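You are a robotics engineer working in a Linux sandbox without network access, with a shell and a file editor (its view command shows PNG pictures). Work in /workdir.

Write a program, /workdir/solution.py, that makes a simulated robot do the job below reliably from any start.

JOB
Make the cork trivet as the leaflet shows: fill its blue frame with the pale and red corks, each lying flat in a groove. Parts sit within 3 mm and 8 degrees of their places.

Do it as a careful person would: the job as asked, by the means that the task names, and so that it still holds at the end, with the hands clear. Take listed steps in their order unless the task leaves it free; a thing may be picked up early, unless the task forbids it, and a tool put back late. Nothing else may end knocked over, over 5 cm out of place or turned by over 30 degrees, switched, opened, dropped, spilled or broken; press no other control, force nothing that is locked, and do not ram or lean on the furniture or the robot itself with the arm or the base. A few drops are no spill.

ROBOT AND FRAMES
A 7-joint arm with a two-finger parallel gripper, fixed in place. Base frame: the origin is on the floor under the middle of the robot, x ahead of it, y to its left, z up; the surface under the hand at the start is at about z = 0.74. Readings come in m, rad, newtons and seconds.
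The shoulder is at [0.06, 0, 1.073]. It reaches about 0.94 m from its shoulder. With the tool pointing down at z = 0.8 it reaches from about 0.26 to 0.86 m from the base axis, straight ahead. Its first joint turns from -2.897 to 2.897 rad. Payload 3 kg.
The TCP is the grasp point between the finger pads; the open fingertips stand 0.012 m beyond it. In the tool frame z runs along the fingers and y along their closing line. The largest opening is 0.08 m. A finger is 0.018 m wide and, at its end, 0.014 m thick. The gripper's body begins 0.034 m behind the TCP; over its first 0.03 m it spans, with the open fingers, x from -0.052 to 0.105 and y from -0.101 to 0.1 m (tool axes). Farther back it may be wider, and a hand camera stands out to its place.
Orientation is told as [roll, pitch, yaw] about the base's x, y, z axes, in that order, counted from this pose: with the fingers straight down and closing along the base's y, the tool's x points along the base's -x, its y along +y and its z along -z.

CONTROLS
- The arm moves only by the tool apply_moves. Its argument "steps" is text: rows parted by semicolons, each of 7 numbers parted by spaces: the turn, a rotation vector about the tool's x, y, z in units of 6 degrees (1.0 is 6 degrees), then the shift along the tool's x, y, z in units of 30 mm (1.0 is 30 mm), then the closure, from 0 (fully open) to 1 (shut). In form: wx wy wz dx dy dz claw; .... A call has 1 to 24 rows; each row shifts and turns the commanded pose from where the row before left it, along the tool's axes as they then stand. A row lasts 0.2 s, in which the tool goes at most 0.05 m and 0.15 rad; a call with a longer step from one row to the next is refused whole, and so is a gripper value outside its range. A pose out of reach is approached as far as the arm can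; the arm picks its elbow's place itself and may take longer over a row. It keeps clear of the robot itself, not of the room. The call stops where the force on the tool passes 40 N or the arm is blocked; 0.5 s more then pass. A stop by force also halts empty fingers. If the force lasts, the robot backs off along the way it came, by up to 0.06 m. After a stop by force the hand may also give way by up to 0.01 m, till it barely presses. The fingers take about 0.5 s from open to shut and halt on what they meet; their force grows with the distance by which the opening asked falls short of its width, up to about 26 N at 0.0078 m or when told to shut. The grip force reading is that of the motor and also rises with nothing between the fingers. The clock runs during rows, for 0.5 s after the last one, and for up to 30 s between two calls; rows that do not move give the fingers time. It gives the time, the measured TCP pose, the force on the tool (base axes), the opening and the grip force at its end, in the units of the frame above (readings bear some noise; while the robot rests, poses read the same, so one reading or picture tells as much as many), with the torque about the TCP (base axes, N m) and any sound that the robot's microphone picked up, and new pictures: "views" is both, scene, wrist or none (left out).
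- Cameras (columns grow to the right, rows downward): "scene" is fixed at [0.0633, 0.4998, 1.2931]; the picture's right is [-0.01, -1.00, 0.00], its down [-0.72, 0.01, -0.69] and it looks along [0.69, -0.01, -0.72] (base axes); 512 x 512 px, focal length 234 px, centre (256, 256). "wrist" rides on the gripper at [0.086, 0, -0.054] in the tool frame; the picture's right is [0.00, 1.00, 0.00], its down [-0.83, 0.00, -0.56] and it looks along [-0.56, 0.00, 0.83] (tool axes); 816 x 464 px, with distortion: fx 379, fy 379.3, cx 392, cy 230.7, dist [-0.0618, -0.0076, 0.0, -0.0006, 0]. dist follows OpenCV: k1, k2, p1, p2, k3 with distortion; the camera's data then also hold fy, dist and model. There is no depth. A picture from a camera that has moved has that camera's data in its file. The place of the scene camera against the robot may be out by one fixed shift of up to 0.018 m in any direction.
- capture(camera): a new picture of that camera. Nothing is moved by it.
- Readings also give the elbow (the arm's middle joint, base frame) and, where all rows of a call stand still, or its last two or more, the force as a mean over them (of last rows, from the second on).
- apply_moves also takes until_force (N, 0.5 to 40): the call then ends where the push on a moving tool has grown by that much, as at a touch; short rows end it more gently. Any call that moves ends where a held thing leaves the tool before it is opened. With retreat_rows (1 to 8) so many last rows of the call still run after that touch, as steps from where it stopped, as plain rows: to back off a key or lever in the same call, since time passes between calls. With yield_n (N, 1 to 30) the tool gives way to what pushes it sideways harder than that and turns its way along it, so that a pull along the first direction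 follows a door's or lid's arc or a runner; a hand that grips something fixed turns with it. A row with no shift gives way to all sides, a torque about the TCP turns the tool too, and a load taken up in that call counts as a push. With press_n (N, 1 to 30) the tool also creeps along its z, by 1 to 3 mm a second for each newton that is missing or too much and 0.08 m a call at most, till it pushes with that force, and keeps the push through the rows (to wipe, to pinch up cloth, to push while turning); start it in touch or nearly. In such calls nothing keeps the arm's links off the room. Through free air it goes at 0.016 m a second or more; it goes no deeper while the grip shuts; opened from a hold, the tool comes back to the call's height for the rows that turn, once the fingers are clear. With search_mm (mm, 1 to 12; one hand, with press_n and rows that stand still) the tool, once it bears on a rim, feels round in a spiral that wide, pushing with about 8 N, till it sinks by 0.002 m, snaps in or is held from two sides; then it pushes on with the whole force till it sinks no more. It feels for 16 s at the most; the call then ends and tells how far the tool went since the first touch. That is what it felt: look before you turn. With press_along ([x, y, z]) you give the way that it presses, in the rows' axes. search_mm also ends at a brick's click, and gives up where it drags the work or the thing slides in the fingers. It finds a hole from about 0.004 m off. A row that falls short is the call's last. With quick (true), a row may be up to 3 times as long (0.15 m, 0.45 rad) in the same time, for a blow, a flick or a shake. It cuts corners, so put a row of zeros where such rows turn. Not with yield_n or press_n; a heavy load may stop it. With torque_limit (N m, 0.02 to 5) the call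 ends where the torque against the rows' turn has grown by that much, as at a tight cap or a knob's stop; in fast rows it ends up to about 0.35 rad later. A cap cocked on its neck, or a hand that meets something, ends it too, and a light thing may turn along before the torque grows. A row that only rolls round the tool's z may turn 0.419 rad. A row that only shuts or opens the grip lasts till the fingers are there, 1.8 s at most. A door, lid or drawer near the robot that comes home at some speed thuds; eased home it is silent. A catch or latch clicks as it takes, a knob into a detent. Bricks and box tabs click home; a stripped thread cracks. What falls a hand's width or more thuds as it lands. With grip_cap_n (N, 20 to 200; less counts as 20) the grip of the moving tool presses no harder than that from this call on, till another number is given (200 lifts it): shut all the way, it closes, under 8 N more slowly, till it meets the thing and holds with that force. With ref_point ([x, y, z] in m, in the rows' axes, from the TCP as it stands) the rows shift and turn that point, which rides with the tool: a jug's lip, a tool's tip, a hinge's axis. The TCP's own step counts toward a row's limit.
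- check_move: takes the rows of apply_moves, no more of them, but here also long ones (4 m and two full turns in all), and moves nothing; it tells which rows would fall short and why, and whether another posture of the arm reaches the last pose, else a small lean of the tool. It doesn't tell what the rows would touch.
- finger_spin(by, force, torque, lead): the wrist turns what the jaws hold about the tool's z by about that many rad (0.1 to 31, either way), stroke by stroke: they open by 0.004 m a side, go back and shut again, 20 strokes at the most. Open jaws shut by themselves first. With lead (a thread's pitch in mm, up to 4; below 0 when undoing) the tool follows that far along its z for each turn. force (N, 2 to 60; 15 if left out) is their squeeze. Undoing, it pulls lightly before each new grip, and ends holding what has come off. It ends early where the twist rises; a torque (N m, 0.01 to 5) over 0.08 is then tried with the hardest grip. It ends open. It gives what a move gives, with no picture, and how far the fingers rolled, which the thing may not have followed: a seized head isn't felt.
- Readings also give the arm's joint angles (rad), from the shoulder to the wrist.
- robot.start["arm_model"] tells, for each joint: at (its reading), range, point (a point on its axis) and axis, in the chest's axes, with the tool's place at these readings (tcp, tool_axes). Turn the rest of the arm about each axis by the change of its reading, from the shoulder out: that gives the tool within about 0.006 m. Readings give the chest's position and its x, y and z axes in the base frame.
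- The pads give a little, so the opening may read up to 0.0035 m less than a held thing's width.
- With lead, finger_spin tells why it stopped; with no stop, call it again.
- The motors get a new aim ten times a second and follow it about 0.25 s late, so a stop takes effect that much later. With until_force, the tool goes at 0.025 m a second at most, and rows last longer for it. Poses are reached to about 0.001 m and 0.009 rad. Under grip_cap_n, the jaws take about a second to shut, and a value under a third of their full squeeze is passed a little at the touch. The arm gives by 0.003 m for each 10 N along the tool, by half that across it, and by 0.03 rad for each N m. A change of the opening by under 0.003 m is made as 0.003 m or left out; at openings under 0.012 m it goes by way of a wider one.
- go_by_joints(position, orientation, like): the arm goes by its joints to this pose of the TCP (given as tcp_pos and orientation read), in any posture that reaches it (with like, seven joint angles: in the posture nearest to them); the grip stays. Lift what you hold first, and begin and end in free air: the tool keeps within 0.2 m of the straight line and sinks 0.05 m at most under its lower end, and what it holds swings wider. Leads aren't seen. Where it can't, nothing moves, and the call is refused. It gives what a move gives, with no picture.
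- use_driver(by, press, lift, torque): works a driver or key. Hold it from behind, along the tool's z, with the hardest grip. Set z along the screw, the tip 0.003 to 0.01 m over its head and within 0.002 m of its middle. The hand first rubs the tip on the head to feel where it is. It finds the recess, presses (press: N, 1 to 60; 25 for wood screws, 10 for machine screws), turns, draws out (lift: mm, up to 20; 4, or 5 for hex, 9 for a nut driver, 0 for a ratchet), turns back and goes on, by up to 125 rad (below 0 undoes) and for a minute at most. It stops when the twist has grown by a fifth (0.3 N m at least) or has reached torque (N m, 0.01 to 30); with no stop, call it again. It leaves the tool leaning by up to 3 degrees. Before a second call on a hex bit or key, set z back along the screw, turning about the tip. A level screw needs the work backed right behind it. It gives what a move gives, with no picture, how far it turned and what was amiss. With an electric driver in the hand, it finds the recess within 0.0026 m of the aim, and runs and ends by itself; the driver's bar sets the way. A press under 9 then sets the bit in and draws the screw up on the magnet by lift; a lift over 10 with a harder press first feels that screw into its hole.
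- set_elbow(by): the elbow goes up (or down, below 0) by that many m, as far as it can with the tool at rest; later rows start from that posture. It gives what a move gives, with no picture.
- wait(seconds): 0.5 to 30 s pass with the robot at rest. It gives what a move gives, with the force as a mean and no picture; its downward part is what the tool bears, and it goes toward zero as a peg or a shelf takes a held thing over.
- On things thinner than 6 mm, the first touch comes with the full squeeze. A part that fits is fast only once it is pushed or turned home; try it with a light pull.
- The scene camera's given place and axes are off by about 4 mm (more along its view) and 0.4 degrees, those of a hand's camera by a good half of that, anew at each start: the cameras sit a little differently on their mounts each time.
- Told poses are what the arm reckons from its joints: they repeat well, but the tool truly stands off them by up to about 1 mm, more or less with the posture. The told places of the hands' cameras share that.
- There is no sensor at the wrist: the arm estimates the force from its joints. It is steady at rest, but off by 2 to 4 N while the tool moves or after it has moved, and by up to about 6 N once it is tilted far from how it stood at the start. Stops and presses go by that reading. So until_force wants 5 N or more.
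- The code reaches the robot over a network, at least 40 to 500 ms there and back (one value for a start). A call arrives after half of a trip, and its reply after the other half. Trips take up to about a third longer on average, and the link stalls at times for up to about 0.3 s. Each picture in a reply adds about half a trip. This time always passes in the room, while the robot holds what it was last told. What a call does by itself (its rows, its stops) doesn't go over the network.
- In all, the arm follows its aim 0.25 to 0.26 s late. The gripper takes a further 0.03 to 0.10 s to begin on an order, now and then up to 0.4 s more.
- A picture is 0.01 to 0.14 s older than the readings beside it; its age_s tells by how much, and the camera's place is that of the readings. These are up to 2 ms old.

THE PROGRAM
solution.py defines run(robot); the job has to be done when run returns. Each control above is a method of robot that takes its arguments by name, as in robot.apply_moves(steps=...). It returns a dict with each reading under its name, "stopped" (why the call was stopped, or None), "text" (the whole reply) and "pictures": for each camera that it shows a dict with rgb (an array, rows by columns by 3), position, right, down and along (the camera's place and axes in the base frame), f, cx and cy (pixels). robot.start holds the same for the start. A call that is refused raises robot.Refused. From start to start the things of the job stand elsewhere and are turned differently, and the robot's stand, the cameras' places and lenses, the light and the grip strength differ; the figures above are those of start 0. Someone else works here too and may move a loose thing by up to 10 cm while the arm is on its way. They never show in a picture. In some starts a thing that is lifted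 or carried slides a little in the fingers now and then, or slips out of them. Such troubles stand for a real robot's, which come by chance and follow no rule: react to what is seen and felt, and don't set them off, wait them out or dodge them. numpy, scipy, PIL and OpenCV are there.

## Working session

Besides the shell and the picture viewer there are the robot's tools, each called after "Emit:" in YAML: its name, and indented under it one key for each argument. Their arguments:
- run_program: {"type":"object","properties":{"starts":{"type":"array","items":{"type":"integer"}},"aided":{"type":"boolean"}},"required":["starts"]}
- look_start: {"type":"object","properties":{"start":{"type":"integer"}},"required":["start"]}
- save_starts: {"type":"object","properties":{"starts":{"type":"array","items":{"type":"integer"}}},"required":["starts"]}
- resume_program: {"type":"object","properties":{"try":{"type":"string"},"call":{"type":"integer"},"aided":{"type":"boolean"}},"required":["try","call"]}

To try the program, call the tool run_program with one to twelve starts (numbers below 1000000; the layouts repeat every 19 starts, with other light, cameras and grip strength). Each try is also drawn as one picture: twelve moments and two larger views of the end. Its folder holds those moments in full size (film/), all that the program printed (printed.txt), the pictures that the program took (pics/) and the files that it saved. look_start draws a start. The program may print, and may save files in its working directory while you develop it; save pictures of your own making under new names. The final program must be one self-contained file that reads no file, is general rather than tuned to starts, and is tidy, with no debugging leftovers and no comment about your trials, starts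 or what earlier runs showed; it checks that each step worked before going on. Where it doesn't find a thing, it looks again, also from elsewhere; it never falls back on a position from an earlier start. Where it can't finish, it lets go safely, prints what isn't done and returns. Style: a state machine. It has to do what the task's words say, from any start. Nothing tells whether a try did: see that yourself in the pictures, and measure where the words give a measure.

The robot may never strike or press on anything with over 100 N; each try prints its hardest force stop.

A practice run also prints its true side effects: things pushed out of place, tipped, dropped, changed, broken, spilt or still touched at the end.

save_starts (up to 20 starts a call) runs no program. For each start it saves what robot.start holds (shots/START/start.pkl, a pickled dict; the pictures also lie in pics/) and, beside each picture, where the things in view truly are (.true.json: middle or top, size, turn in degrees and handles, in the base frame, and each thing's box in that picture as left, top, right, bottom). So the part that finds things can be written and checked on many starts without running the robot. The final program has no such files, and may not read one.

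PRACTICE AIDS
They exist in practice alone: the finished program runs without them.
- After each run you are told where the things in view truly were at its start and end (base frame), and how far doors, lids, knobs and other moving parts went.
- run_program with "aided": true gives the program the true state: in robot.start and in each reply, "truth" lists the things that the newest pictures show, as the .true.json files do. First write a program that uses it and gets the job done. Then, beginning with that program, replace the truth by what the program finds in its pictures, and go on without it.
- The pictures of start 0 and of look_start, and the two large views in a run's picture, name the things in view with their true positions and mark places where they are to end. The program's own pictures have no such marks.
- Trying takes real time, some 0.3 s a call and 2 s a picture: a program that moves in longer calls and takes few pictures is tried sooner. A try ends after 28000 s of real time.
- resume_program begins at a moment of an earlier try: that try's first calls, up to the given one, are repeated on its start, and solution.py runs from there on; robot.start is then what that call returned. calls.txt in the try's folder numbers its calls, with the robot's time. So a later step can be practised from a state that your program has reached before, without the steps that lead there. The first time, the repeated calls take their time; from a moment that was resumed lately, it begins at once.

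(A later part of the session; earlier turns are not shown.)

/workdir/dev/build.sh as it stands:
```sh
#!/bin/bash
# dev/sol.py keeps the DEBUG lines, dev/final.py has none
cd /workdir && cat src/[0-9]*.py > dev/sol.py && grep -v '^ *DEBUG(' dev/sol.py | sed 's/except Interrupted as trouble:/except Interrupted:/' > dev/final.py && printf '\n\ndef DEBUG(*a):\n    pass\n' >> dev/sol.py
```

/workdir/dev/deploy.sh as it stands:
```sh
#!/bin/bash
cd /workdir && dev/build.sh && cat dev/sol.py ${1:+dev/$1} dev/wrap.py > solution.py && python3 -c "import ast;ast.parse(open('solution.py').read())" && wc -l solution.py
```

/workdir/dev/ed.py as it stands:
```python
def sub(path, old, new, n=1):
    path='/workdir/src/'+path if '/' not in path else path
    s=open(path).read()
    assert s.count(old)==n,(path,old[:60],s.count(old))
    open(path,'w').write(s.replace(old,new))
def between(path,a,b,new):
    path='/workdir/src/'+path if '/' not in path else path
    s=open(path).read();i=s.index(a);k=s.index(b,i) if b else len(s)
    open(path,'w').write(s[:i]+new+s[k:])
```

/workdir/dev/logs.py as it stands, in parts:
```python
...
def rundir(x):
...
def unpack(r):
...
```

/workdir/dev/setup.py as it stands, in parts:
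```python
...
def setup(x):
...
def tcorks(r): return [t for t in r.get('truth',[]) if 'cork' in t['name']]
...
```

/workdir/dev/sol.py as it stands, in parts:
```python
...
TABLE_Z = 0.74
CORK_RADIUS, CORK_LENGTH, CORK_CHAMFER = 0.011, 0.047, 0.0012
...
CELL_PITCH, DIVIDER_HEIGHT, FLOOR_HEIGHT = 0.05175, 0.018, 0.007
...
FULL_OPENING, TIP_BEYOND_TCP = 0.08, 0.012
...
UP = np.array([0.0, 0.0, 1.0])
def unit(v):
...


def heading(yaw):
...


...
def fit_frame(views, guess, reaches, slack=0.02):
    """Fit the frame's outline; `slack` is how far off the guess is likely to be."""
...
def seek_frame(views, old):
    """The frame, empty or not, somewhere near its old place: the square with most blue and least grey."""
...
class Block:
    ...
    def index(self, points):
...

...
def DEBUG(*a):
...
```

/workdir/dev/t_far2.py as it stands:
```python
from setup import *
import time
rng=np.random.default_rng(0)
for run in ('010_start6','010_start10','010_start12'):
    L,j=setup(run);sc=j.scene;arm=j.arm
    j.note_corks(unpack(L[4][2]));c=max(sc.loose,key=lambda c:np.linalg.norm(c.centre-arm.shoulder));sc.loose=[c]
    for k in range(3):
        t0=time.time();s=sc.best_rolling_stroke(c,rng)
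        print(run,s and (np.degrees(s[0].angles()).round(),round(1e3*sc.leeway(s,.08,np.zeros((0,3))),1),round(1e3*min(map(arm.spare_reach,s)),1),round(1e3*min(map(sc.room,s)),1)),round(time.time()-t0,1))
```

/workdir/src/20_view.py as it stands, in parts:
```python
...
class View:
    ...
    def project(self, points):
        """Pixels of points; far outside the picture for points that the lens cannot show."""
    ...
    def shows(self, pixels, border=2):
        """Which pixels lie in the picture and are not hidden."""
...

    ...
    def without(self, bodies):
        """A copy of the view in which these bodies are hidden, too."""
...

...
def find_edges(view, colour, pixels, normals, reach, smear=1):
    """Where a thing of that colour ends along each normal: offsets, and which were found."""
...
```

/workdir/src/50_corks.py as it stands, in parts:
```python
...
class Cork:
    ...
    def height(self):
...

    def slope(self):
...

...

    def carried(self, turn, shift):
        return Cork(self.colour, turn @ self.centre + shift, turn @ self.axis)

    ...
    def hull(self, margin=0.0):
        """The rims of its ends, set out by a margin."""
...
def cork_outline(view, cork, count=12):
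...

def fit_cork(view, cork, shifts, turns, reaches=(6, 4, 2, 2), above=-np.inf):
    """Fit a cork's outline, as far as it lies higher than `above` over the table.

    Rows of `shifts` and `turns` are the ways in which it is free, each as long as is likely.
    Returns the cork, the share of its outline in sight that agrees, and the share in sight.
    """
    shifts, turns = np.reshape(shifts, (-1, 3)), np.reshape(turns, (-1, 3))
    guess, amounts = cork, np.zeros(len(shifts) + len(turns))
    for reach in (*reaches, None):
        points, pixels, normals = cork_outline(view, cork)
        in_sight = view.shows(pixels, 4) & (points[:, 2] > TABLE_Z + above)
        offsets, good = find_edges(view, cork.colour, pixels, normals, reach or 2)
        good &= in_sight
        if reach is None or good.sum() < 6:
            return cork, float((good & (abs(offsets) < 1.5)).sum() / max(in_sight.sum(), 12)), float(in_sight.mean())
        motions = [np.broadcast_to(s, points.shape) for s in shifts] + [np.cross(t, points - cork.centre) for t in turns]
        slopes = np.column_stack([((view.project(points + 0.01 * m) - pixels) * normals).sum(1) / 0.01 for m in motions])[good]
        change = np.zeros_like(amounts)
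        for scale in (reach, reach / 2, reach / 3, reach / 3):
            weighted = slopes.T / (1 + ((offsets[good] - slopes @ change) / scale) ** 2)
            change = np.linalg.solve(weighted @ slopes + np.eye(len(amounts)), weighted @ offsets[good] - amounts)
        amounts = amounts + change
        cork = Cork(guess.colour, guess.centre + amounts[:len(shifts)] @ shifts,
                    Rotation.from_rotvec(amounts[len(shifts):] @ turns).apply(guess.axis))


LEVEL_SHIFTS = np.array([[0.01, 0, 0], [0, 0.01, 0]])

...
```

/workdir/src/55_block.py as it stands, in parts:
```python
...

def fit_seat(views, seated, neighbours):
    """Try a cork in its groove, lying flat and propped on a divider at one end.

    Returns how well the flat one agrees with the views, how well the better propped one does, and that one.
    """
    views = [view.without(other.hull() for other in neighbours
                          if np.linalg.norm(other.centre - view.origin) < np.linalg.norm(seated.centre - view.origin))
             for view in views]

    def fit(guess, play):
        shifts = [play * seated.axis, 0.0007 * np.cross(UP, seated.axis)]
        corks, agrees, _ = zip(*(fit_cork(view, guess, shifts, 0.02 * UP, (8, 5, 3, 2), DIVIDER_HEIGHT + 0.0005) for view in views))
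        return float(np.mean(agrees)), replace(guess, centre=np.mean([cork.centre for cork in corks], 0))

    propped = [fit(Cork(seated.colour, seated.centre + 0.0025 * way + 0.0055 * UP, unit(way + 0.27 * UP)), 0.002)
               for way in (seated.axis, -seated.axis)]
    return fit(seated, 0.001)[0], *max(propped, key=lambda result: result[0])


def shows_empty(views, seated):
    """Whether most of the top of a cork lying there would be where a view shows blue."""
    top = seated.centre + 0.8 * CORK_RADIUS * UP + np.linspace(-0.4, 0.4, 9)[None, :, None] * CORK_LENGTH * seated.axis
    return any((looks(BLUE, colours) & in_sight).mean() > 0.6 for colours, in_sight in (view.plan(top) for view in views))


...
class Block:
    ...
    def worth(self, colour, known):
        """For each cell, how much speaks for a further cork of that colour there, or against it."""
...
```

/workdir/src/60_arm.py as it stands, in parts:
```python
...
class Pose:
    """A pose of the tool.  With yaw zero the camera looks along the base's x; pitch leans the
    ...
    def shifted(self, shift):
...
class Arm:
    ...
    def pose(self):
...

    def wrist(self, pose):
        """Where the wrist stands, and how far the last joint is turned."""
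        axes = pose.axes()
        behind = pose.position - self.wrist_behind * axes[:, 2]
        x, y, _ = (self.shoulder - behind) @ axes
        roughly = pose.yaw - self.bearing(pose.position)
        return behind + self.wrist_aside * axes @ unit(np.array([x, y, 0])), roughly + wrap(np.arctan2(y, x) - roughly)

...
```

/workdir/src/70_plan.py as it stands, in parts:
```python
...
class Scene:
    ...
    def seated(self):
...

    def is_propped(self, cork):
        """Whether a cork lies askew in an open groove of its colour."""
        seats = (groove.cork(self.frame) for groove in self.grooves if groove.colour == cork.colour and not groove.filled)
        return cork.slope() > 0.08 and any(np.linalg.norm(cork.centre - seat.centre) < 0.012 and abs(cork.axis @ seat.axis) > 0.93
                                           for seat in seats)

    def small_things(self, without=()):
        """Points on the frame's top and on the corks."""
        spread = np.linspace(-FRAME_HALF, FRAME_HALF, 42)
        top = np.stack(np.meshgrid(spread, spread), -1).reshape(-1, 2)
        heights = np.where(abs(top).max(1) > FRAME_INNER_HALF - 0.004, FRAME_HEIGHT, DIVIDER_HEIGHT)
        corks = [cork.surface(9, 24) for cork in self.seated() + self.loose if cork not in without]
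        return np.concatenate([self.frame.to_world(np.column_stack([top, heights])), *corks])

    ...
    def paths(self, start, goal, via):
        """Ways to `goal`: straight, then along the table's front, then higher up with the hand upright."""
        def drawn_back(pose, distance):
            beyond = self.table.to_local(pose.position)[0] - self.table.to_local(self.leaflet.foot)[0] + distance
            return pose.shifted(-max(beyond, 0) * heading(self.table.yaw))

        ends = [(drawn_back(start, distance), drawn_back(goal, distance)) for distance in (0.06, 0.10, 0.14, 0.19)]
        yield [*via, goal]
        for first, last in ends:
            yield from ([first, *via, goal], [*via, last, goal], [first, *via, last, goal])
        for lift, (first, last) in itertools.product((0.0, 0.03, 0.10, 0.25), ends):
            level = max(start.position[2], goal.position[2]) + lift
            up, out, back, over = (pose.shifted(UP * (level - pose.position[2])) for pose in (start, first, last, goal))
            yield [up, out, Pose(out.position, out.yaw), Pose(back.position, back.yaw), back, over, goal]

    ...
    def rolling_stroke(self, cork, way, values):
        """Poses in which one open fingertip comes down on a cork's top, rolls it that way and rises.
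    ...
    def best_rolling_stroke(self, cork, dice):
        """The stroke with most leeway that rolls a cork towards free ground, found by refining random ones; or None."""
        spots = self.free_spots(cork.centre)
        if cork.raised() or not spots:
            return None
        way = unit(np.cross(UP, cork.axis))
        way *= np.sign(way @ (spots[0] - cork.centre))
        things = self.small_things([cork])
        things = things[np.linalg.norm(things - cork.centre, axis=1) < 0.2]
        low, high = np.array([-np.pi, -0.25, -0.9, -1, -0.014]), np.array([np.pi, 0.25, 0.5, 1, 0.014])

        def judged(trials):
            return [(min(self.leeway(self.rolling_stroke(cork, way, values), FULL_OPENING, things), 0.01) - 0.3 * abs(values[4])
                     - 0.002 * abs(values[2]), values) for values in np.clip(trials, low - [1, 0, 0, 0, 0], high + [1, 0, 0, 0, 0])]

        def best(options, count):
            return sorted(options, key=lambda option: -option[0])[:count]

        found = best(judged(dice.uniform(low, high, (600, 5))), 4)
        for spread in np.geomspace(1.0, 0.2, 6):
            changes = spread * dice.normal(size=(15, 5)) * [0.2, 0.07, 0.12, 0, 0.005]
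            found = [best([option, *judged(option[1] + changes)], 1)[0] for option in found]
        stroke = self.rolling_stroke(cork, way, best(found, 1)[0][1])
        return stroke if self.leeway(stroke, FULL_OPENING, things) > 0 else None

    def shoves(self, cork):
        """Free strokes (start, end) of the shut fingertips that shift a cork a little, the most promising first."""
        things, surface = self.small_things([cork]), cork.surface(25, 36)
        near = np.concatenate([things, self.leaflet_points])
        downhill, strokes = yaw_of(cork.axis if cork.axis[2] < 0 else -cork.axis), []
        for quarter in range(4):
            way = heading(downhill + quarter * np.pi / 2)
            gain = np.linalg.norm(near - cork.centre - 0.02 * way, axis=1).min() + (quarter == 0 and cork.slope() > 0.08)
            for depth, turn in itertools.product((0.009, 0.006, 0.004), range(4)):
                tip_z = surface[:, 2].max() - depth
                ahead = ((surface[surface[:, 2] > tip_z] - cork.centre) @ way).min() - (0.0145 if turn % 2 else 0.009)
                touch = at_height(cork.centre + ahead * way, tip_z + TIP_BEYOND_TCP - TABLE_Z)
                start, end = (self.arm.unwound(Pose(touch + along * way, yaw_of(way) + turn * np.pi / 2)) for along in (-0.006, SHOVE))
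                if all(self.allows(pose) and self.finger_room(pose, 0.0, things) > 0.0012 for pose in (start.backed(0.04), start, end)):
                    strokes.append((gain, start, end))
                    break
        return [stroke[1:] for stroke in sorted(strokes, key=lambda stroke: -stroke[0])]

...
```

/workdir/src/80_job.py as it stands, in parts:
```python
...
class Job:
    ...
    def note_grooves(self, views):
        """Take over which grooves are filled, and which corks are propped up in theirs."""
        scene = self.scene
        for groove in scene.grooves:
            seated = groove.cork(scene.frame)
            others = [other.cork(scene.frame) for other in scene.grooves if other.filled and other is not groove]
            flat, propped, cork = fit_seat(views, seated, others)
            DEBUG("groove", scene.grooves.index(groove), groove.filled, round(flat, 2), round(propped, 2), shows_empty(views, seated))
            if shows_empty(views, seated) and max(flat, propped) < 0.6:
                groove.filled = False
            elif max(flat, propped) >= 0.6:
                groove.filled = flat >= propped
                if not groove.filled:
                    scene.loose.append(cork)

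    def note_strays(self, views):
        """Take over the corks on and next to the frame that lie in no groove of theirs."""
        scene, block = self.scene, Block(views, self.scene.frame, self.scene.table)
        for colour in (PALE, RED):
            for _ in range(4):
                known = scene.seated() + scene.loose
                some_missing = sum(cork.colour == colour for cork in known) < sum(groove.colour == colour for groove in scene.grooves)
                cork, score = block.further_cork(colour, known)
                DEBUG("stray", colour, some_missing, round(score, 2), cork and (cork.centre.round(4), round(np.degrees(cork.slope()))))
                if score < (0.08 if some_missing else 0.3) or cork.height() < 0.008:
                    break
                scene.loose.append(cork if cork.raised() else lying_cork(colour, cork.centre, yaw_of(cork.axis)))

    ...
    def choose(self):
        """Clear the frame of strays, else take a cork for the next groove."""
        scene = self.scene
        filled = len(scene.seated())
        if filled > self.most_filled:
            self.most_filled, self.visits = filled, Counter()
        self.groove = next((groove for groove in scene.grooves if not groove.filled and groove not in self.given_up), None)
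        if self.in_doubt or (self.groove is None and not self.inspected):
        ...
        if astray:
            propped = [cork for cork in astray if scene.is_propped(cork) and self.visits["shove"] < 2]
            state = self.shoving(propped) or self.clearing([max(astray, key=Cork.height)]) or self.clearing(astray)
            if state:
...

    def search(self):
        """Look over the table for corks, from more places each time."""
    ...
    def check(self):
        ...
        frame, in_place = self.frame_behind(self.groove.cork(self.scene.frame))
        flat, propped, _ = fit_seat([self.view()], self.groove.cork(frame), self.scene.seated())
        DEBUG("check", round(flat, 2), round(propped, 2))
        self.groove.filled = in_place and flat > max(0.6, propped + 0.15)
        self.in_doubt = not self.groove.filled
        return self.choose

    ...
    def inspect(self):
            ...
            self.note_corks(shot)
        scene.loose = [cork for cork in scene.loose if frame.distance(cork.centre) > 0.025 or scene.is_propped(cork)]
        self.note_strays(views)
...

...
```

```bash
cd /workdir && dev/odd.sh 011
```

```text
== 011_start10
[2] spots [(0.009)]
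[8] calibration 0.3558373062001015
[8] corks Counter({'pale': 10, 'red': 8})
[8] far [0.8933 0.278  0.751 ] 123
[13] state put_aside
[17] far [0.8933 0.278  0.751 ] 123
[17] state roll
[19] roll [0.8921 0.2777 0.751 ] [202.  -3. -44.] 1.8
[22] far [0.8852 0.2726 0.751 ] 123
[22] state roll
[24] roll [0.8865 0.2725 0.751 ] [-20.  10.  17.] 1.1
[27] far [0.8756 0.2645 0.751 ] 123
[27] state roll
[28] roll [0.8756 0.2646 0.751 ] [-26.   6.  16.] 6.7
[31] far [0.8622 0.2551 0.751 ] 123
[36] state put_aside
[40] far [0.8623 0.2556 0.751 ] 124
[40] state roll
[41] roll [0.8625 0.2548 0.751 ] [-34.   4.  10.] 10.4
[44] far [0.8465 0.2451 0.751 ] 123
[44] Not done: a pale cork of step 2, a pale cork of step 2, a pale cork of step 2, a pale cork of step 2, a red cork of step 3, a red cork of step 3, a pale cork of step
== 011_start12
[2] spots [(0.008)]
[8] calibration 0.3025492216850004
[8] corks Counter({'pale': 10, 'red': 8})
[8] far [0.8944 0.2828 0.751 ] 105
[13] state put_aside
[17] far [0.8941 0.2816 0.751 ] 104
[17] state roll
[19] roll [0.893  0.2794 0.751 ] [201.   6. -51.] 8.6
[22] far [0.8845 0.2791 0.751 ] 104
[28] state put_aside
[32] far [0.8845 0.2791 0.751 ] 104
[32] state roll
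[34] roll [0.8845 0.2789 0.751 ] [204.   7. -39.] 8.0
[37] far [0.8771 0.2779 0.751 ] 104
[37] state roll
[37] INTERRUPTED no clear way
[37] state recover
[40] far [0.8771 0.2779 0.751 ] 105
[40] state roll
[40] INTERRUPTED no clear way
[40] state recover
[42] far [0.8771 0.2778 0.751 ] 105
[42] state roll
[43] roll [0.877  0.2774 0.751 ] [205.   4. -35.] 7.8
[46] far [0.8647 0.274  0.751 ] 105
[46] state roll
[46] INTERRUPTED no clear way
[46] state recover
[49] far [0.8646 0.2744 0.751 ] 105
[49] state roll
[49] INTERRUPTED no clear way
[49] state recover
[51] far [0.8646 0.2744 0.751 ] 105
[51] state roll
[51] INTERRUPTED no clear way
[51] state recover
[53] far [0.8646 0.2744 0.751 ] 105
[53] state roll
[54] roll [0.8643 0.2752 0.751 ] [152.  -7.  -8.] 2.4
[57] far [0.8505 0.272  0.751 ] 104
[57] state roll
[58] roll [0.851  0.2725 0.751 ] [121.  -4.   8.] 6.2
[61] far [0.8345 0.2686 0.751 ] 104
[61] state roll
[62] roll [0.8342 0.2664 0.751 ] [210.  10. -25.] 8.2
[65] far [0.8219 0.2636 0.751 ] 105
[65] Not done: a pale cork of step 2, a pale cork of step 2, a pale cork of step 2, a pale cork of step 2, a red cork of step 3, a red cork of step 3, a pale cork of step
== 011_start6
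[2] spots [(0.013)]
[8] calibration 0.30069987815735044
[8] corks Counter({'pale': 10, 'red': 8})
[8] far [0.8811 0.2777 0.751 ] 99
[13] state put_aside
[17] far [0.8816 0.2778 0.751 ] 98
[17] state roll
[19] roll [0.8804 0.2777 0.751 ] [198.   6. -35.] 11.0
[22] far [0.872 0.277 0.751] 98
[22] state roll
[23] roll [0.8718 0.2773 0.751 ] [195.  -1. -31.] 11.0
[26] far [0.8629 0.2762 0.751 ] 99
[26] state roll
[27] roll [0.8628 0.2759 0.751 ] [198.   2. -26.] 11.8
[30] far [0.8544 0.2744 0.751 ] 98
[36] state put_aside
[40] far [0.8544 0.2744 0.751 ] 98
[40] state roll
[42] roll [0.8542 0.2748 0.751 ] [195.   5. -22.] 9.9
[45] far [0.8424 0.2732 0.751 ] 99
[45] state roll
[47] roll [0.8441 0.2737 0.751 ] [68.  7. 17.] 10.6
[50] far [0.8309 0.2716 0.751 ] 99
[50] Not done: a pale cork of step 2, a pale cork of step 2, a pale cork of step 2, a pale cork of step 2, a red cork of step 3, a red cork of step 3, a pale cork of step
```

```bash
cd /workdir/dev && python3 - <<'EOF'
from ed import *
p='70_plan.py'
sub(p,'''            return pose.shifted(-max(beyond, 0) * heading(self.table.yaw))
''','''            return self.arm.eased(pose.shifted(-max(beyond, 0) * heading(self.table.yaw)))

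        def upright(pose):
            return self.arm.eased(Pose(pose.position, pose.yaw))
''')
sub(p,'Pose(out.position, out.yaw), Pose(back.position, back.yaw)','upright(out), upright(back)')
sub('60_arm.py','''    def wrist(self, pose):''','''    def eased(self, pose):
        """The pose, turned back as far as the last joint needs."""
        twist = self.wrist(pose)[1]
        return replace(pose, yaw=pose.yaw + np.clip(twist, *(self.twist_range + [0.1, -0.1])) - twist)

    def wrist(self, pose):''')
between(p,'        def judged(trials):','    def shoves(','''        def worth(values):
            stroke = self.rolling_stroke(cork, way, values)
            leeway = self.leeway(stroke, FULL_OPENING, things)
            return (5 * min(leeway, 0.002) + min(leeway, 0.01) - 0.3 * abs(values[4])
                    - 0.002 * (abs(values[2]) + abs(stroke[0].yaw - yaw_now)))

        found = sorted(dice.uniform(low, high, (1200, 5)), key=worth)[-6:]
        for spread in np.geomspace(1.0, 0.1, 9):
            changes = spread * dice.normal(size=(15, 5)) * [0.2, 0.07, 0.12, 0, 0.005]
            found = [max([values, *np.clip(values + changes, low, high)], key=worth) for values in found]
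        stroke = self.rolling_stroke(cork, way, max(found, key=worth))
        return stroke if self.leeway(stroke, FULL_OPENING, things) > -0.001 else None

''')
sub(p,'''        low, high = np.array([-np.pi, -0.25, -0.9, -1, -0.014]), np.array([np.pi, 0.25, 0.5, 1, 0.014])
''','''        yaw_now = self.arm.pose().yaw
        low, high = np.array([yaw_now - 3.5, -0.25, -0.9, -1, -0.014]), np.array([yaw_now + 3.5, 0.25, 0.5, 1, 0.014])
''')
between('50_corks.py','def fit_cork(','LEVEL_SHIFTS =','''def cork_marks(view, cork, shifts, turns, reach, above):
    """Offsets of the edges found along a cork's outline, how each way of moving it changes them, and how many were sought."""
    points, pixels, normals = cork_outline(view, cork)
    in_sight = view.shows(pixels, 4) & (points[:, 2] > TABLE_Z + above)
    offsets, good = find_edges(view, cork.colour, pixels, normals, reach)
    motions = [np.broadcast_to(shift, points.shape) for shift in shifts] + [np.cross(turn, points - cork.centre) for turn in turns]
    slopes = np.column_stack([((view.project(points + 0.01 * motion) - pixels) * normals).sum(1) / 0.01 for motion in motions])
    return offsets[good & in_sight], slopes[good & in_sight], in_sight


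def fit_cork(views, cork, shifts, turns, reaches=(6, 4, 2, 2), above=-np.inf):
    """Fit a cork's outline in the views, as far as it lies higher than `above` over the table.

    Rows of `shifts` and `turns` are the ways in which it is free, each as long as is likely.
    Returns the cork, the share of its outline in sight that agrees, and the share in sight.
    """
    shifts, turns = np.reshape(shifts, (-1, 3)), np.reshape(turns, (-1, 3))
    guess, amounts = cork, np.zeros(len(shifts) + len(turns))
    for reach in (*reaches, None):
        offsets, slopes, in_sight = map(np.concatenate, zip(*(cork_marks(view, cork, shifts, turns, reach or 2, above) for view in views)))
        if reach is None or len(offsets) < 6:
            return cork, float((abs(offsets) < 1.5).sum() / max(in_sight.sum(), 12)), float(in_sight.mean())
        change = np.zeros_like(amounts)
        for scale in (reach, reach / 2, reach / 3, reach / 3):
            weighted = slopes.T / (1 + ((offsets - slopes @ change) / scale) ** 2)
            change = np.linalg.solve(weighted @ slopes + np.eye(len(amounts)), weighted @ offsets - amounts)
        amounts = amounts + change
        cork = Cork(guess.colour, guess.centre + amounts[:len(shifts)] @ shifts,
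                    Rotation.from_rotvec(amounts[len(shifts):] @ turns).apply(guess.axis))


''')
sub('50_corks.py','fit_cork(view, guess,','fit_cork([view], guess,',2)
sub('50_corks.py','and how many were sought','and which were sought')
between('55_block.py','def fit_seat(','def shows_empty','''def fit_seat(views, seated, neighbours):
    """Fit the cork in a groove, trying it flat and propped on a divider at either end.  Returns it and how well it agrees."""
    views = [view.without(other.hull() for other in neighbours
                          if np.linalg.norm(other.centre - view.origin) < np.linalg.norm(seated.centre - view.origin))
             for view in views]
    across = np.cross(UP, seated.axis)
    guesses = [seated] + [Cork(seated.colour, seated.centre + 0.0025 * way + 0.0055 * UP, unit(way + 0.27 * UP))
                          for way in (seated.axis, -seated.axis)]
    fits = [fit_cork(views, guess, [0.002 * seated.axis, 0.001 * across, 0.001 * UP], [0.02 * UP, 0.08 * across],
                     (8, 5, 3, 2), DIVIDER_HEIGHT + 0.0005) for guess in guesses]
    return max(fits, key=lambda fit: fit[1])[:2]


''')
EOF
./build.sh; cat > t_seat.py <<'EOF'
from setup import *
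import copy,re
rows=[];R3=[]
for run in ('009_start1','009_start7','008_start8','008_start4','008_start5','010_start6','010_start10','010_start12'):
    L,j=setup(run);sc=j.scene;good='009' not in run
    I=[int(m.group(1)) for l in open(rundir(run)+'/trace.txt') if (m:=re.match(r'\[(\d+)\] lay',l))]
    G=[g for k,g in enumerate(sc.grooves) if not('010' in run and k==15)]
    def state(c,r):
        t=min(tcorks(r),key=lambda t:np.linalg.norm(c.centre-t['centre']));e=np.linalg.norm(c.centre-t['centre'])
        return ('FLAT' if good else '?') if e>.015 else 'FLAT' if t['centre'][2]<.7595 else 'PROP%.0f/%.0f'%(t['centre'][2]*1e3-740,abs(90-t['tilt']))
    def row(st,c,f,a,tag): return (st,a,f.height()*1e3,np.degrees(f.slope()),np.linalg.norm((f.centre-c.centre)[:2])*1e3,tag)
    for k,i in enumerate(I):
        i+=2;r=unpack(L[i][2]);v=j.view(r);g=G[k]
        f=S.fit_frame([v.without(x.cork(sc.frame).hull(.001) for x in G[:k+1])],sc.frame,(8,4,2),slack=.002);c=g.cork(f)
        rows.append(row(state(c,r),c,*S.fit_seat([v],c,[x.cork(f) for x in G[:k]]),'S' if r['finger_gap']<.04 else 'E'))
    J=[i for i,x in enumerate(L) if x[2]['pictures'] and i>9 and abs(x[2]['tcp_pos'][2]-.886)<.003]
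    for k in list(range(0,len(J)-2,3))[:4 if good else 99]:
        V=[j.view(unpack(L[i][2])) for i in J[k:k+3]];n=sum(i<J[k] for i in I);f=S.seek_frame(V,sc.frame)
        for m,g in enumerate(G):
            c=g.cork(f)
            R3.append(row(state(c,L[J[k+1]][2]) if m<n else 'EMPTY',c,*S.fit_seat(V,c,[x.cork(f) for x in G[:n] if x is not g]),f'{run[-1]}/{J[k]}/{m}'+'e'*S.shows_empty(V,c)))
fmt=lambda X:'; '.join(f'{x[0][4:]} a{x[1]:.2f} h{x[2]:.1f} s{x[3]:.0f} d{x[4]:.1f} {x[5]}' for x in X)
for R in (rows,R3):
  print('=====')
  for st in ('PROP','?','FLAT','EMPTY'):
    X=[r for r in R if r[0].startswith(st)];print(st,len(X))
    if st=='PROP': print('  ',fmt(sorted(X,key=lambda r:r[2])[:14]),'\n  ',fmt(sorted(X,key=lambda r:r[1])[:5]))
    if st=='?': print('  ',fmt(sorted(X,key=lambda r:r[1])[:8]))
    if st=='FLAT':
        for key in (lambda r:r[1],lambda r:-r[2],lambda r:-r[3],lambda r:-r[4]): print('  ',fmt(sorted(X,key=key)[:6]))
    if st=='EMPTY': print('  ',fmt(sorted(X,key=lambda r:-r[1])[:8]),'| not e:',sum(not r[5].endswith('e') for r in X))
EOF
time python3 t_seat.py
```

```text
=====
PROP 10
   21/9 a0.98 h23.4 s11 d1.5 S; 23/15 a1.00 h23.8 s15 d4.0 E; 23/15 a1.00 h24.0 s16 d3.8 E; 24/18 a1.00 h24.2 s14 d2.7 S; 23/15 a0.92 h24.6 s16 d2.9 S; 23/15 a0.97 h24.6 s15 d2.7 E; 23/15 a0.93 h24.8 s14 d4.1 E; 24/18 a1.00 h24.9 s17 d3.9 E; 24/16 a0.97 h24.9 s16 d4.6 E; 24/17 a1.00 h25.5 s18 d2.0 E 
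   23/15 a0.92 h24.6 s16 d2.9 S; 23/15 a0.93 h24.8 s14 d4.1 E; 24/16 a0.97 h24.9 s16 d4.6 E; 23/15 a0.97 h24.6 s15 d2.7 E; 21/9 a0.98 h23.4 s11 d1.5 S
? 5
    a0.84 h23.2 s15 d2.1 E;  a0.94 h20.7 s1 d1.8 E;  a0.98 h24.9 s13 d4.6 E;  a1.00 h23.9 s15 d2.7 E;  a1.00 h19.1 s0 d0.3 E
FLAT 115
    a0.79 h24.3 s15 d1.7 S;  a0.81 h19.1 s2 d0.9 S;  a0.81 h19.6 s3 d0.6 S;  a0.82 h19.3 s0 d1.5 E;  a0.82 h19.2 s0 d0.3 E;  a0.85 h19.6 s0 d1.7 E
    a0.79 h24.3 s15 d1.7 S;  a0.97 h20.6 s3 d1.7 E;  a0.86 h20.6 s2 d2.6 E;  a0.97 h20.3 s2 d1.3 E;  a1.00 h20.2 s2 d1.8 E;  a1.00 h20.1 s2 d1.2 E
    a0.79 h24.3 s15 d1.7 S;  a0.89 h19.4 s4 d0.3 S;  a0.81 h19.6 s3 d0.6 S;  a0.89 h19.5 s3 d0.6 S;  a0.97 h20.6 s3 d1.7 E;  a0.94 h19.3 s3 d0.6 S
    a0.86 h20.6 s2 d2.6 E;  a0.97 h19.5 s0 d2.4 E;  a0.94 h19.6 s1 d2.2 E;  a0.91 h19.3 s0 d1.9 E;  a0.97 h19.4 s0 d1.9 E;  a0.94 h19.6 s1 d1.9 S
EMPTY 0
    | not e: 0
=====
PROP 33
   22/10 a0.95 h21.8 s7 d1.6 1/90/1; 22/10 a0.92 h22.0 s6 d1.5 1/69/1; 22/12 a0.97 h22.3 s11 d2.3 1/69/3; 23/15 a0.97 h22.4 s15 d2.0 7/111/7; 23/15 a0.62 h22.5 s16 d2.1 7/182/7; 22/12 a0.95 h22.5 s14 d2.0 1/111/3; 23/15 a0.58 h22.6 s17 d2.0 7/194/7; 23/15 a0.59 h22.6 s16 d2.0 7/169/7; 23/15 a0.62 h22.6 s17 d1.9 7/156/7; 22/12 a0.96 h22.6 s13 d2.1 1/90/3; 23/15 a0.94 h22.6 s16 d2.1 7/133/7; 23/15 a0.98 h22.8 s16 d3.7 7/48/1; 24/18 a0.96 h22.9 s16 d3.3 7/48/3; 23/15 a0.98 h23.1 s14 d4.0 7/27/1 
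   23/15 a0.58 h22.6 s17 d2.0 7/194/7; 23/15 a0.59 h22.6 s16 d2.0 7/169/7; 23/15 a0.62 h22.5 s16 d2.1 7/182/7; 23/15 a0.62 h22.6 s17 d1.9 7/156/7; 23/14 a0.84 h23.3 s16 d1.6 1/111/7
? 27
    a0.65 h21.4 s9 d1.6 1/157/9;  a0.69 h21.8 s9 d1.8 1/169/9;  a0.70 h22.4 s10 d1.7 1/190/9;  a0.83 h17.8 s0 d0.5 7/156/11;  a0.83 h17.4 s1 d0.6 7/194/11;  a0.84 h17.5 s1 d0.6 7/169/11;  a0.86 h17.6 s0 d0.6 7/182/11;  a0.91 h21.2 s10 d1.7 1/133/9
FLAT 302
    a0.39 h17.5 s2 d1.0 1/157/8;  a0.42 h18.3 s3 d0.7 7/182/6;  a0.42 h18.5 s3 d1.0 1/157/1;  a0.42 h18.7 s1 d0.6 7/169/6;  a0.43 h19.8 s4 d0.6 1/157/6;  a0.43 h17.7 s0 d0.3 7/156/6
    a0.91 h21.4 s3 d1.8 0/160/14;  a0.43 h19.8 s4 d0.6 1/157/6;  a0.92 h19.7 s1 d0.8 2/163/13;  a0.99 h19.7 s2 d1.2 5/172/0;  a0.95 h19.5 s2 d0.4 0/147/14;  a0.89 h19.5 s2 d0.7 2/163/12
    a0.95 h19.1 s4 d0.3 8/172/13;  a0.80 h19.4 s4 d0.5 8/172/15;  a0.46 h19.4 s4 d0.5 1/190/6;  a0.44 h18.8 s4 d0.5 1/145/6;  a0.99 h19.3 s4 d0.6 2/163/4;  a0.43 h19.8 s4 d0.6 1/157/6
    a0.52 h15.6 s0 d3.2 1/157/7;  a0.91 h21.4 s3 d1.8 0/160/14;  a0.99 h19.7 s2 d1.2 5/172/0;  a0.45 h19.0 s0 d1.2 1/190/1;  a0.97 h18.0 s0 d1.2 1/111/8;  a0.93 h19.3 s1 d1.2 5/172/6
EMPTY 239
   Y a0.60 h18.4 s0 d0.6 0/160/15; Y a0.51 h18.3 s0 d0.4 0/160/16; Y a0.42 h22.6 s17 d5.4 7/194/14; Y a0.35 h22.4 s15 d4.7 7/182/14; Y a0.02 h23.5 s15 d2.5 1/157/16e; Y a0.01 h18.0 s0 d0.0 1/169/14e; Y a0.01 h18.0 s0 d0.0 1/190/14e; Y a0.01 h23.5 s15 d2.5 1/169/16e | not e: 4
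real	0m42.832s
user	0m42.153s
sys	0m0.439s
```

```bash
cd /workdir/dev && python3 - <<'EOF'
from ed import *
j='80_job.py'
between(j,'            flat, propped, cork = fit_seat(views','    def note_strays','''            cork, agrees = fit_seat(views, seated, others)
            DEBUG("groove", scene.grooves.index(groove), groove.filled, round(agrees, 2), round(1000 * cork.height(), 1), round(np.degrees(cork.slope()), 1), shows_empty(views, seated))
            if agrees > 0.55:
                groove.filled = not cork.propped()
                if cork.propped():
                    scene.loose.append(cork)
            elif shows_empty(views, seated):
                groove.filled = False

''')
between(j,'        flat, propped, _ = fit_seat([self.view()]','        self.in_doubt = not self.groove.filled','''        cork, agrees = fit_seat([self.view()], self.groove.cork(frame), self.scene.seated())
        DEBUG("check", round(agrees, 2), round(1000 * cork.height(), 1), round(np.degrees(cork.slope()), 1))
        self.groove.filled = in_place and agrees > 0.7 and not cork.propped() and cork.height() < DIVIDER_HEIGHT + 0.004
''')
sub('50_corks.py','''    def carried(self, turn, shift):''','''    def propped(self):
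        """Whether it lies too high and too steep to be flat in a groove."""
        return self.slope() > 0.09 and self.height() > FLOOR_HEIGHT + CORK_RADIUS + 0.0025

    def carried(self, turn, shift):''')
between('70_plan.py','    def is_propped','    def small_things','''    def propped(self):
        """The loose corks that are propped up in an open groove of their colour."""
        seats = [groove.cork(self.frame) for groove in self.grooves if not groove.filled]
        return [cork for cork in self.loose if cork.propped() and any(
            seat.colour == cork.colour and np.linalg.norm(cork.centre - seat.centre) < 0.012 and abs(cork.axis @ seat.axis) > 0.92
            for seat in seats)]

''')
sub(j,'''            propped = [cork for cork in astray if scene.is_propped(cork) and self.visits["shove"] < 2]
''','''            propped = scene.propped() if self.visits["shove"] < 2 else []
''')
sub(j,'or scene.is_propped(cork)]','or cork in scene.propped()]')
s=open('odd.sh').read()
a=s.index("    if m:=re.search(r'\\] groove");b=s.index("    if re.search(r'\\] frame")
s=s[:a]+'''    if m:=re.search(r'\\] groove (\\d+) (\\w+) ([\\d.]+) ([\\d.]+) ([\\d.]+) (\\w+)',l):
        f,h,p=float(m[3]),float(m[4]),float(m[5])
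        if not ((m[2]=='True' and f>.7 and h<20.3 and p<4.5 and m[6]=='False') or (m[2]=='False' and f<.3 and m[6]=='True')): out.append(l)
        continue
    if m:=re.search(r'\\] check ([\\d.]+) ([\\d.]+) ([\\d.]+)',l):
        if float(m[1])>.75 and float(m[2])<21 and float(m[3])<4.5: continue
    if re.search(r'\\] lay .*[-\\[ ][012]\\.\\d? *\\]$|\\] gap 0.021|\\] spots \\[[^,]*\\(0.0[01]\\d*\\)\\]|calibration 0.[1-4]|corks Counter\\(..pale.: 10, .red.: 8',l): continue
'''+s[b:]
open('odd.sh','w').write(s)
EOF
./deploy.sh; python3 t_far2.py
```

```text
1865 solution.py
010_start6 (array([ 2., -1., 29.]), 10.0, np.float64(10.7), 17.0) 5.2
010_start6 (array([ 3., -2., 29.]), np.float64(10.0), np.float64(10.0), 17.1) 5.1
010_start6 (array([ 3., -1., 29.]), 10.0, np.float64(10.4), 17.0) 5.3
010_start10 (array([-18.,  10.,  24.]), np.float64(1.2), np.float64(1.5), 9.2) 5.5
010_start10 (array([-17.,  10.,  24.]), np.float64(1.0), np.float64(1.0), 8.0) 5.5
010_start10 (array([-19.,  10.,  24.]), np.float64(1.4), np.float64(1.8), 9.3) 5.0
010_start12 (array([-100.,    3.,  -51.]), np.float64(4.8), np.float64(5.4), 12.8) 5.8
010_start12 (array([-97.,   5., -52.]), np.float64(2.2), np.float64(2.8), 9.3) 5.5
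010_start12 (array([-103.,   -1.,  -52.]), 7.8, np.float64(7.8), 14.8) 5.9
```

Emit:
run_program:
  starts: [25,29,31]
  aided: true

```text
start 25: the program ran to its end; ended at 548 s after 222 calls; force stops 0; side effects: none; picture: runs/012_start25/film.png
truly, at the start (base frame, m): trivet frame middle [0.564, 0.412, 0.75], turned 52.0 degrees; pale cork middle [0.72, 0.329, 0.751], turned 57.0 degrees; pale cork middle [0.625, 0.268, 0.751], turned 79.0 degrees; pale cork middle [0.49, 0.667, 0.751], turned -90.0 degrees; pale cork middle [0.705, 0.204, 0.751], turned -109.0 degrees; pale cork middle [0.504, 0.549, 0.751], turned -141.0 degrees; pale cork middle [0.591, 0.231, 0.751], turned 39.0 degrees; pale cork middle [0.881, 0.278, 0.751], turned 9.0 degrees; pale cork middle [0.76, 0.097, 0.751], turned -148.0 degrees; pale cork middle [0.795, 0.165, 0.751], turned 24.0 degrees; pale cork middle [0.423, 0.649, 0.751], turned -126.0 degrees; red cork middle [0.388, 0.599, 0.751], turned 98.0 degrees; red cork middle [0.397, 0.501, 0.751], turned -166.0 degrees; red cork middle [0.683, 0.295, 0.751], turned 65.0 degrees; red cork middle [0.464, 0.513, 0.751], turned 29.0 degrees; red cork middle [0.473, 0.776, 0.751], turned 21.0 degrees
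truly, at the end (base frame, m): trivet frame middle [0.564, 0.412, 0.75], turned 52.0 degrees; pale cork middle [0.563, 0.347, 0.758], turned 141.0 degrees; pale cork middle [0.647, 0.413, 0.758], turned -38.0 degrees; pale cork middle [0.502, 0.394, 0.758], turned -38.0 degrees; pale cork middle [0.626, 0.428, 0.758], turned 141.0 degrees; pale cork middle [0.574, 0.404, 0.758], turned 141.0 degrees; pale cork middle [0.583, 0.331, 0.758], turned 141.0 degrees; pale cork middle [0.482, 0.41, 0.758], turned 142.0 degrees; pale cork middle [0.545, 0.492, 0.758], turned 141.0 degrees; pale cork middle [0.565, 0.476, 0.758], turned 141.0 degrees; pale cork middle [0.555, 0.42, 0.758], turned -38.0 degrees; red cork middle [0.524, 0.361, 0.758], turned 52.0 degrees; red cork middle [0.587, 0.442, 0.758], turned 52.0 degrees; red cork middle [0.597, 0.369, 0.758], turned 141.0 degrees; red cork middle [0.613, 0.39, 0.758], turned 52.0 degrees; red cork middle [0.531, 0.453, 0.758], turned -128.0 degrees
[222] All corks lie in their grooves. | calls 222 cpu 68

start 29: the program ran to its end; ended at 484 s after 209 calls; force stops 0; side effects: none; picture: runs/012_start29/film.png
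truly, at the start (base frame, m): trivet frame middle [0.554, 0.352, 0.75], turned 117.0 degrees; pale cork middle [0.736, 0.279, 0.751], turned 62.0 degrees; pale cork middle [0.607, 0.197, 0.751], turned 51.0 degrees; pale cork middle [0.425, 0.566, 0.751], turned -119.0 degrees; pale cork middle [0.671, 0.104, 0.751], turned -124.0 degrees; pale cork middle [0.485, 0.507, 0.751], turned -122.0 degrees; pale cork middle [0.737, 0.189, 0.751], turned 50.0 degrees; pale cork middle [0.893, 0.278, 0.751], turned 33.0 degrees; pale cork middle [0.73, 0.03, 0.751], turned -120.0 degrees; pale cork middle [0.761, 0.115, 0.751], turned 27.0 degrees; pale cork middle [0.372, 0.524, 0.751], turned -140.0 degrees; red cork middle [0.433, 0.661, 0.751], turned 41.0 degrees; red cork middle [0.389, 0.432, 0.751], turned -139.0 degrees; red cork middle [0.658, 0.238, 0.751], turned 50.0 degrees; red cork middle [0.452, 0.458, 0.751], turned 29.0 degrees; red cork middle [0.323, 0.615, 0.751], turned 46.0 degrees
truly, at the end (base frame, m): trivet frame middle [0.554, 0.352, 0.75], turned 117.0 degrees; pale cork middle [0.544, 0.288, 0.758], turned -153.0 degrees; pale cork middle [0.635, 0.335, 0.758], turned -169.0 degrees; pale cork middle [0.566, 0.415, 0.758], turned 26.0 degrees; pale cork middle [0.497, 0.38, 0.758], turned 27.0 degrees; pale cork middle [0.588, 0.427, 0.758], turned -153.0 degrees; pale cork middle [0.613, 0.323, 0.758], turned 27.0 degrees; pale cork middle [0.52, 0.276, 0.758], turned -153.0 degrees; pale cork middle [0.474, 0.369, 0.758], turned 27.0 degrees; pale cork middle [0.543, 0.346, 0.758], turned -169.0 degrees; pale cork middle [0.566, 0.358, 0.758], turned -169.0 degrees; red cork middle [0.502, 0.339, 0.758], turned -63.0 degrees; red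 cork middle [0.537, 0.386, 0.758], turned -169.0 degrees; red cork middle [0.607, 0.363, 0.758], turned 117.0 degrees; red cork middle [0.595, 0.386, 0.758], turned -169.0 degrees; red cork middle [0.571, 0.318, 0.758], turned 117.0 degrees
[209] All corks lie in their grooves. | calls 209 cpu 70

start 31: the program ran to its end; ended at 547 s after 215 calls; force stops 0; side effects: none; picture: runs/012_start31/film.png
truly, at the start (base frame, m): trivet frame middle [0.549, 0.406, 0.75], turned -136.0 degrees; pale cork middle [0.711, 0.351, 0.751], turned 33.0 degrees; pale cork middle [0.63, 0.272, 0.751], turned 63.0 degrees; pale cork middle [0.511, 0.714, 0.751], turned -83.0 degrees; pale cork middle [0.672, 0.187, 0.751], turned -144.0 degrees; pale cork middle [0.483, 0.582, 0.751], turned -124.0 degrees; pale cork middle [0.701, 0.233, 0.751], turned 64.0 degrees; pale cork middle [0.894, 0.28, 0.751], turned 14.0 degrees; pale cork middle [0.761, 0.105, 0.751], turned -165.0 degrees; pale cork middle [0.838, 0.202, 0.751], turned 5.0 degrees; pale cork middle [0.372, 0.57, 0.751], turned -147.0 degrees; red cork middle [0.411, 0.627, 0.751], turned 89.0 degrees; red cork middle [0.399, 0.477, 0.751], turned -168.0 degrees; red cork middle [0.666, 0.32, 0.751], turned 47.0 degrees; red cork middle [0.462, 0.52, 0.751], turned 23.0 degrees; red cork middle [0.386, 0.696, 0.751], turned 59.0 degrees
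truly, at the end (base frame, m): trivet frame middle [0.549, 0.406, 0.75], turned -136.0 degrees; pale cork middle [0.557, 0.397, 0.758], turned 134.0 degrees; pale cork middle [0.485, 0.398, 0.758], turned 41.0 degrees; pale cork middle [0.613, 0.414, 0.758], turned 134.0 degrees; pale cork middle [0.56, 0.469, 0.758], turned -46.0 degrees; pale cork middle [0.538, 0.343, 0.758], turned 134.0 degrees; pale cork middle [0.542, 0.489, 0.758], turned 41.0 degrees; pale cork middle [0.631, 0.395, 0.758], turned -46.0 degrees; pale cork middle [0.54, 0.416, 0.758], turned 41.0 degrees; pale cork middle [0.556, 0.324, 0.758], turned 134.0 degrees; pale cork middle [0.467, 0.418, 0.758], turned 41.0 degrees; red cork middle [0.577, 0.432, 0.758], turned 44.0 degrees; red cork middle [0.505, 0.435, 0.758], turned 42.0 degrees; red cork middle [0.521, 0.379, 0.758], turned 42.0 degrees; red cork middle [0.523, 0.452, 0.758], turned 42.0 degrees; red cork middle [0.595, 0.378, 0.758], turned 44.0 degrees
[215] All corks lie in their grooves. | calls 215 cpu 74
```

```bash
cd /workdir; dev/odd.sh 012
```

```text
== 012_start25
[17] check 0.75 19.8 2.1
[77] aim (array([-0.5, -0. ,  3.3]), (0.1))
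[126] check 0.71 24.3 14.6
[126] state inspect
[129] inspect 3 [-0.  -0.1  0. ] -0.03
[129] groove 12 False 0.99 18.7 1.3 False
[139] check 0.69 23.6 11.6
[139] state inspect
[142] inspect 3 [-0.  0.  0.] 0.01
[142] groove 13 False 1.0 18.1 0.7 False
[147] state put_aside
[165] state put_aside
[169] state roll
[170] roll [0.8811 0.2782 0.751 ] [195.   3. -34.] 9.4
[173] state roll
[174] roll [0.868  0.2767 0.751 ] [197.  -1. -28.] 10.7
[177] state roll
[178] roll [0.8548 0.2745 0.751 ] [198.  -3. -26.] 10.3
[181] state roll
[182] roll [0.845  0.2734 0.751 ] [201.  -4. -25.] 10.1
[203] state roll
[205] roll [0.4725 0.7769 0.751 ] [193.   6. -44.] 11.4
[218] state inspect
[221] inspect 3 [ 0. -0.  0.] 0.01
[222] All corks lie in their grooves.
== 012_start29
[78] aim (array([ 2., -0., -1.]), (0.0))
[132] aim (array([ 2.2, -0. , -2. ]), (0.0))
[149] state put_aside
[153] state roll
[155] roll [0.8925 0.2771 0.751 ] [203.   6. -48.] 5.7
[158] state roll
[159] roll [0.8844 0.2719 0.751 ] [200.  -5. -41.] 9.2
[162] state roll
[163] roll [0.8776 0.2674 0.751 ] [202.   3. -35.] 10.2
[166] state roll
[167] roll [0.8709 0.2636 0.751 ] [149.  -4. -15.] 8.6
[171] GONE [0.6278 0.0683 0.751 ]
[171] state roll
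[172] roll [0.8568 0.2539 0.751 ] [93. -1. 24.] 11.1
[184] check 0.73 24.5 16.8
[184] state inspect
[187] inspect 3 [-0.2  0.3  0. ] -0.02
[187] groove 15 False 0.92 19.1 0.3 False
[187] stray pale False -0.34 (array([0.5441, 0.346 , 0.781 ]), 24)
[197] grip ends red [0.4344 0.6615 0.751 ] [41.  0. 22.] moved [ 1.9 -4.2  0. ] 6.6 9.5
[205] state inspect
[208] inspect 3 [0.  0.2 0. ] -0.03
[209] All corks lie in their grooves.
== 012_start31
[8] calibration 0.6348464727878183
[32] aim (array([-2. , -0. ,  1.1]), (1.9))
[45] grip ends red [0.4629 0.5203 0.751 ] [23.  0.  0.] moved [ 3.3 -1.8  0. ] 6.6 14.4
[113] aim (array([ 3.7,  0. , -2.7]), (0.1))
[140] state put_aside
[151] aim (array([ 2.7,  0. , -2.4]), (2.8))
[154] check 0.77 24.4 15.2
[154] state inspect
[157] inspect 3 [ 0.3 -0.2  0. ] -0.06
[157] groove 14 False 1.0 18.2 0.9 False
[157] stray pale False -0.28 (array([0.5464, 0.4044, 0.7753]), 1)
[157] state roll
[158] roll [0.8927 0.2802 0.751 ] [201.   7. -52.] 9.0
[161] state roll
[162] roll [0.8844 0.28   0.751 ] [204.   5. -40.] 8.2
[165] state roll
[166] roll [0.876  0.2781 0.751 ] [205.  -1. -33.] 6.3
[169] state roll
[170] roll [0.8668 0.2771 0.751 ] [123.  -6.  -9.] 5.5
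[173] state roll
[174] roll [0.8512 0.2741 0.751 ] [119.  -3.  -1.] 10.4
[177] state roll
[178] roll [0.8348 0.2686 0.751 ] [117.   3.  -0.] 11.2
[187] aim (array([ 2.6, -0. , -3.2]), (0.3))
[190] check 0.77 23.8 13.7
[190] state inspect
[193] inspect 3 [-0.1  0.2  0. ] 0.04
[193] groove 15 False 1.0 18.5 0.9 False
[193] stray pale False -0.41 (array([0.5478, 0.4684, 0.7762]), 13)
[211] state inspect
[214] inspect 3 [-0.  0.  0.] 0.01
[214] stray pale False -0.26 (array([0.5472, 0.4042, 0.7755]), 1)
[215] All corks lie in their grooves.
```

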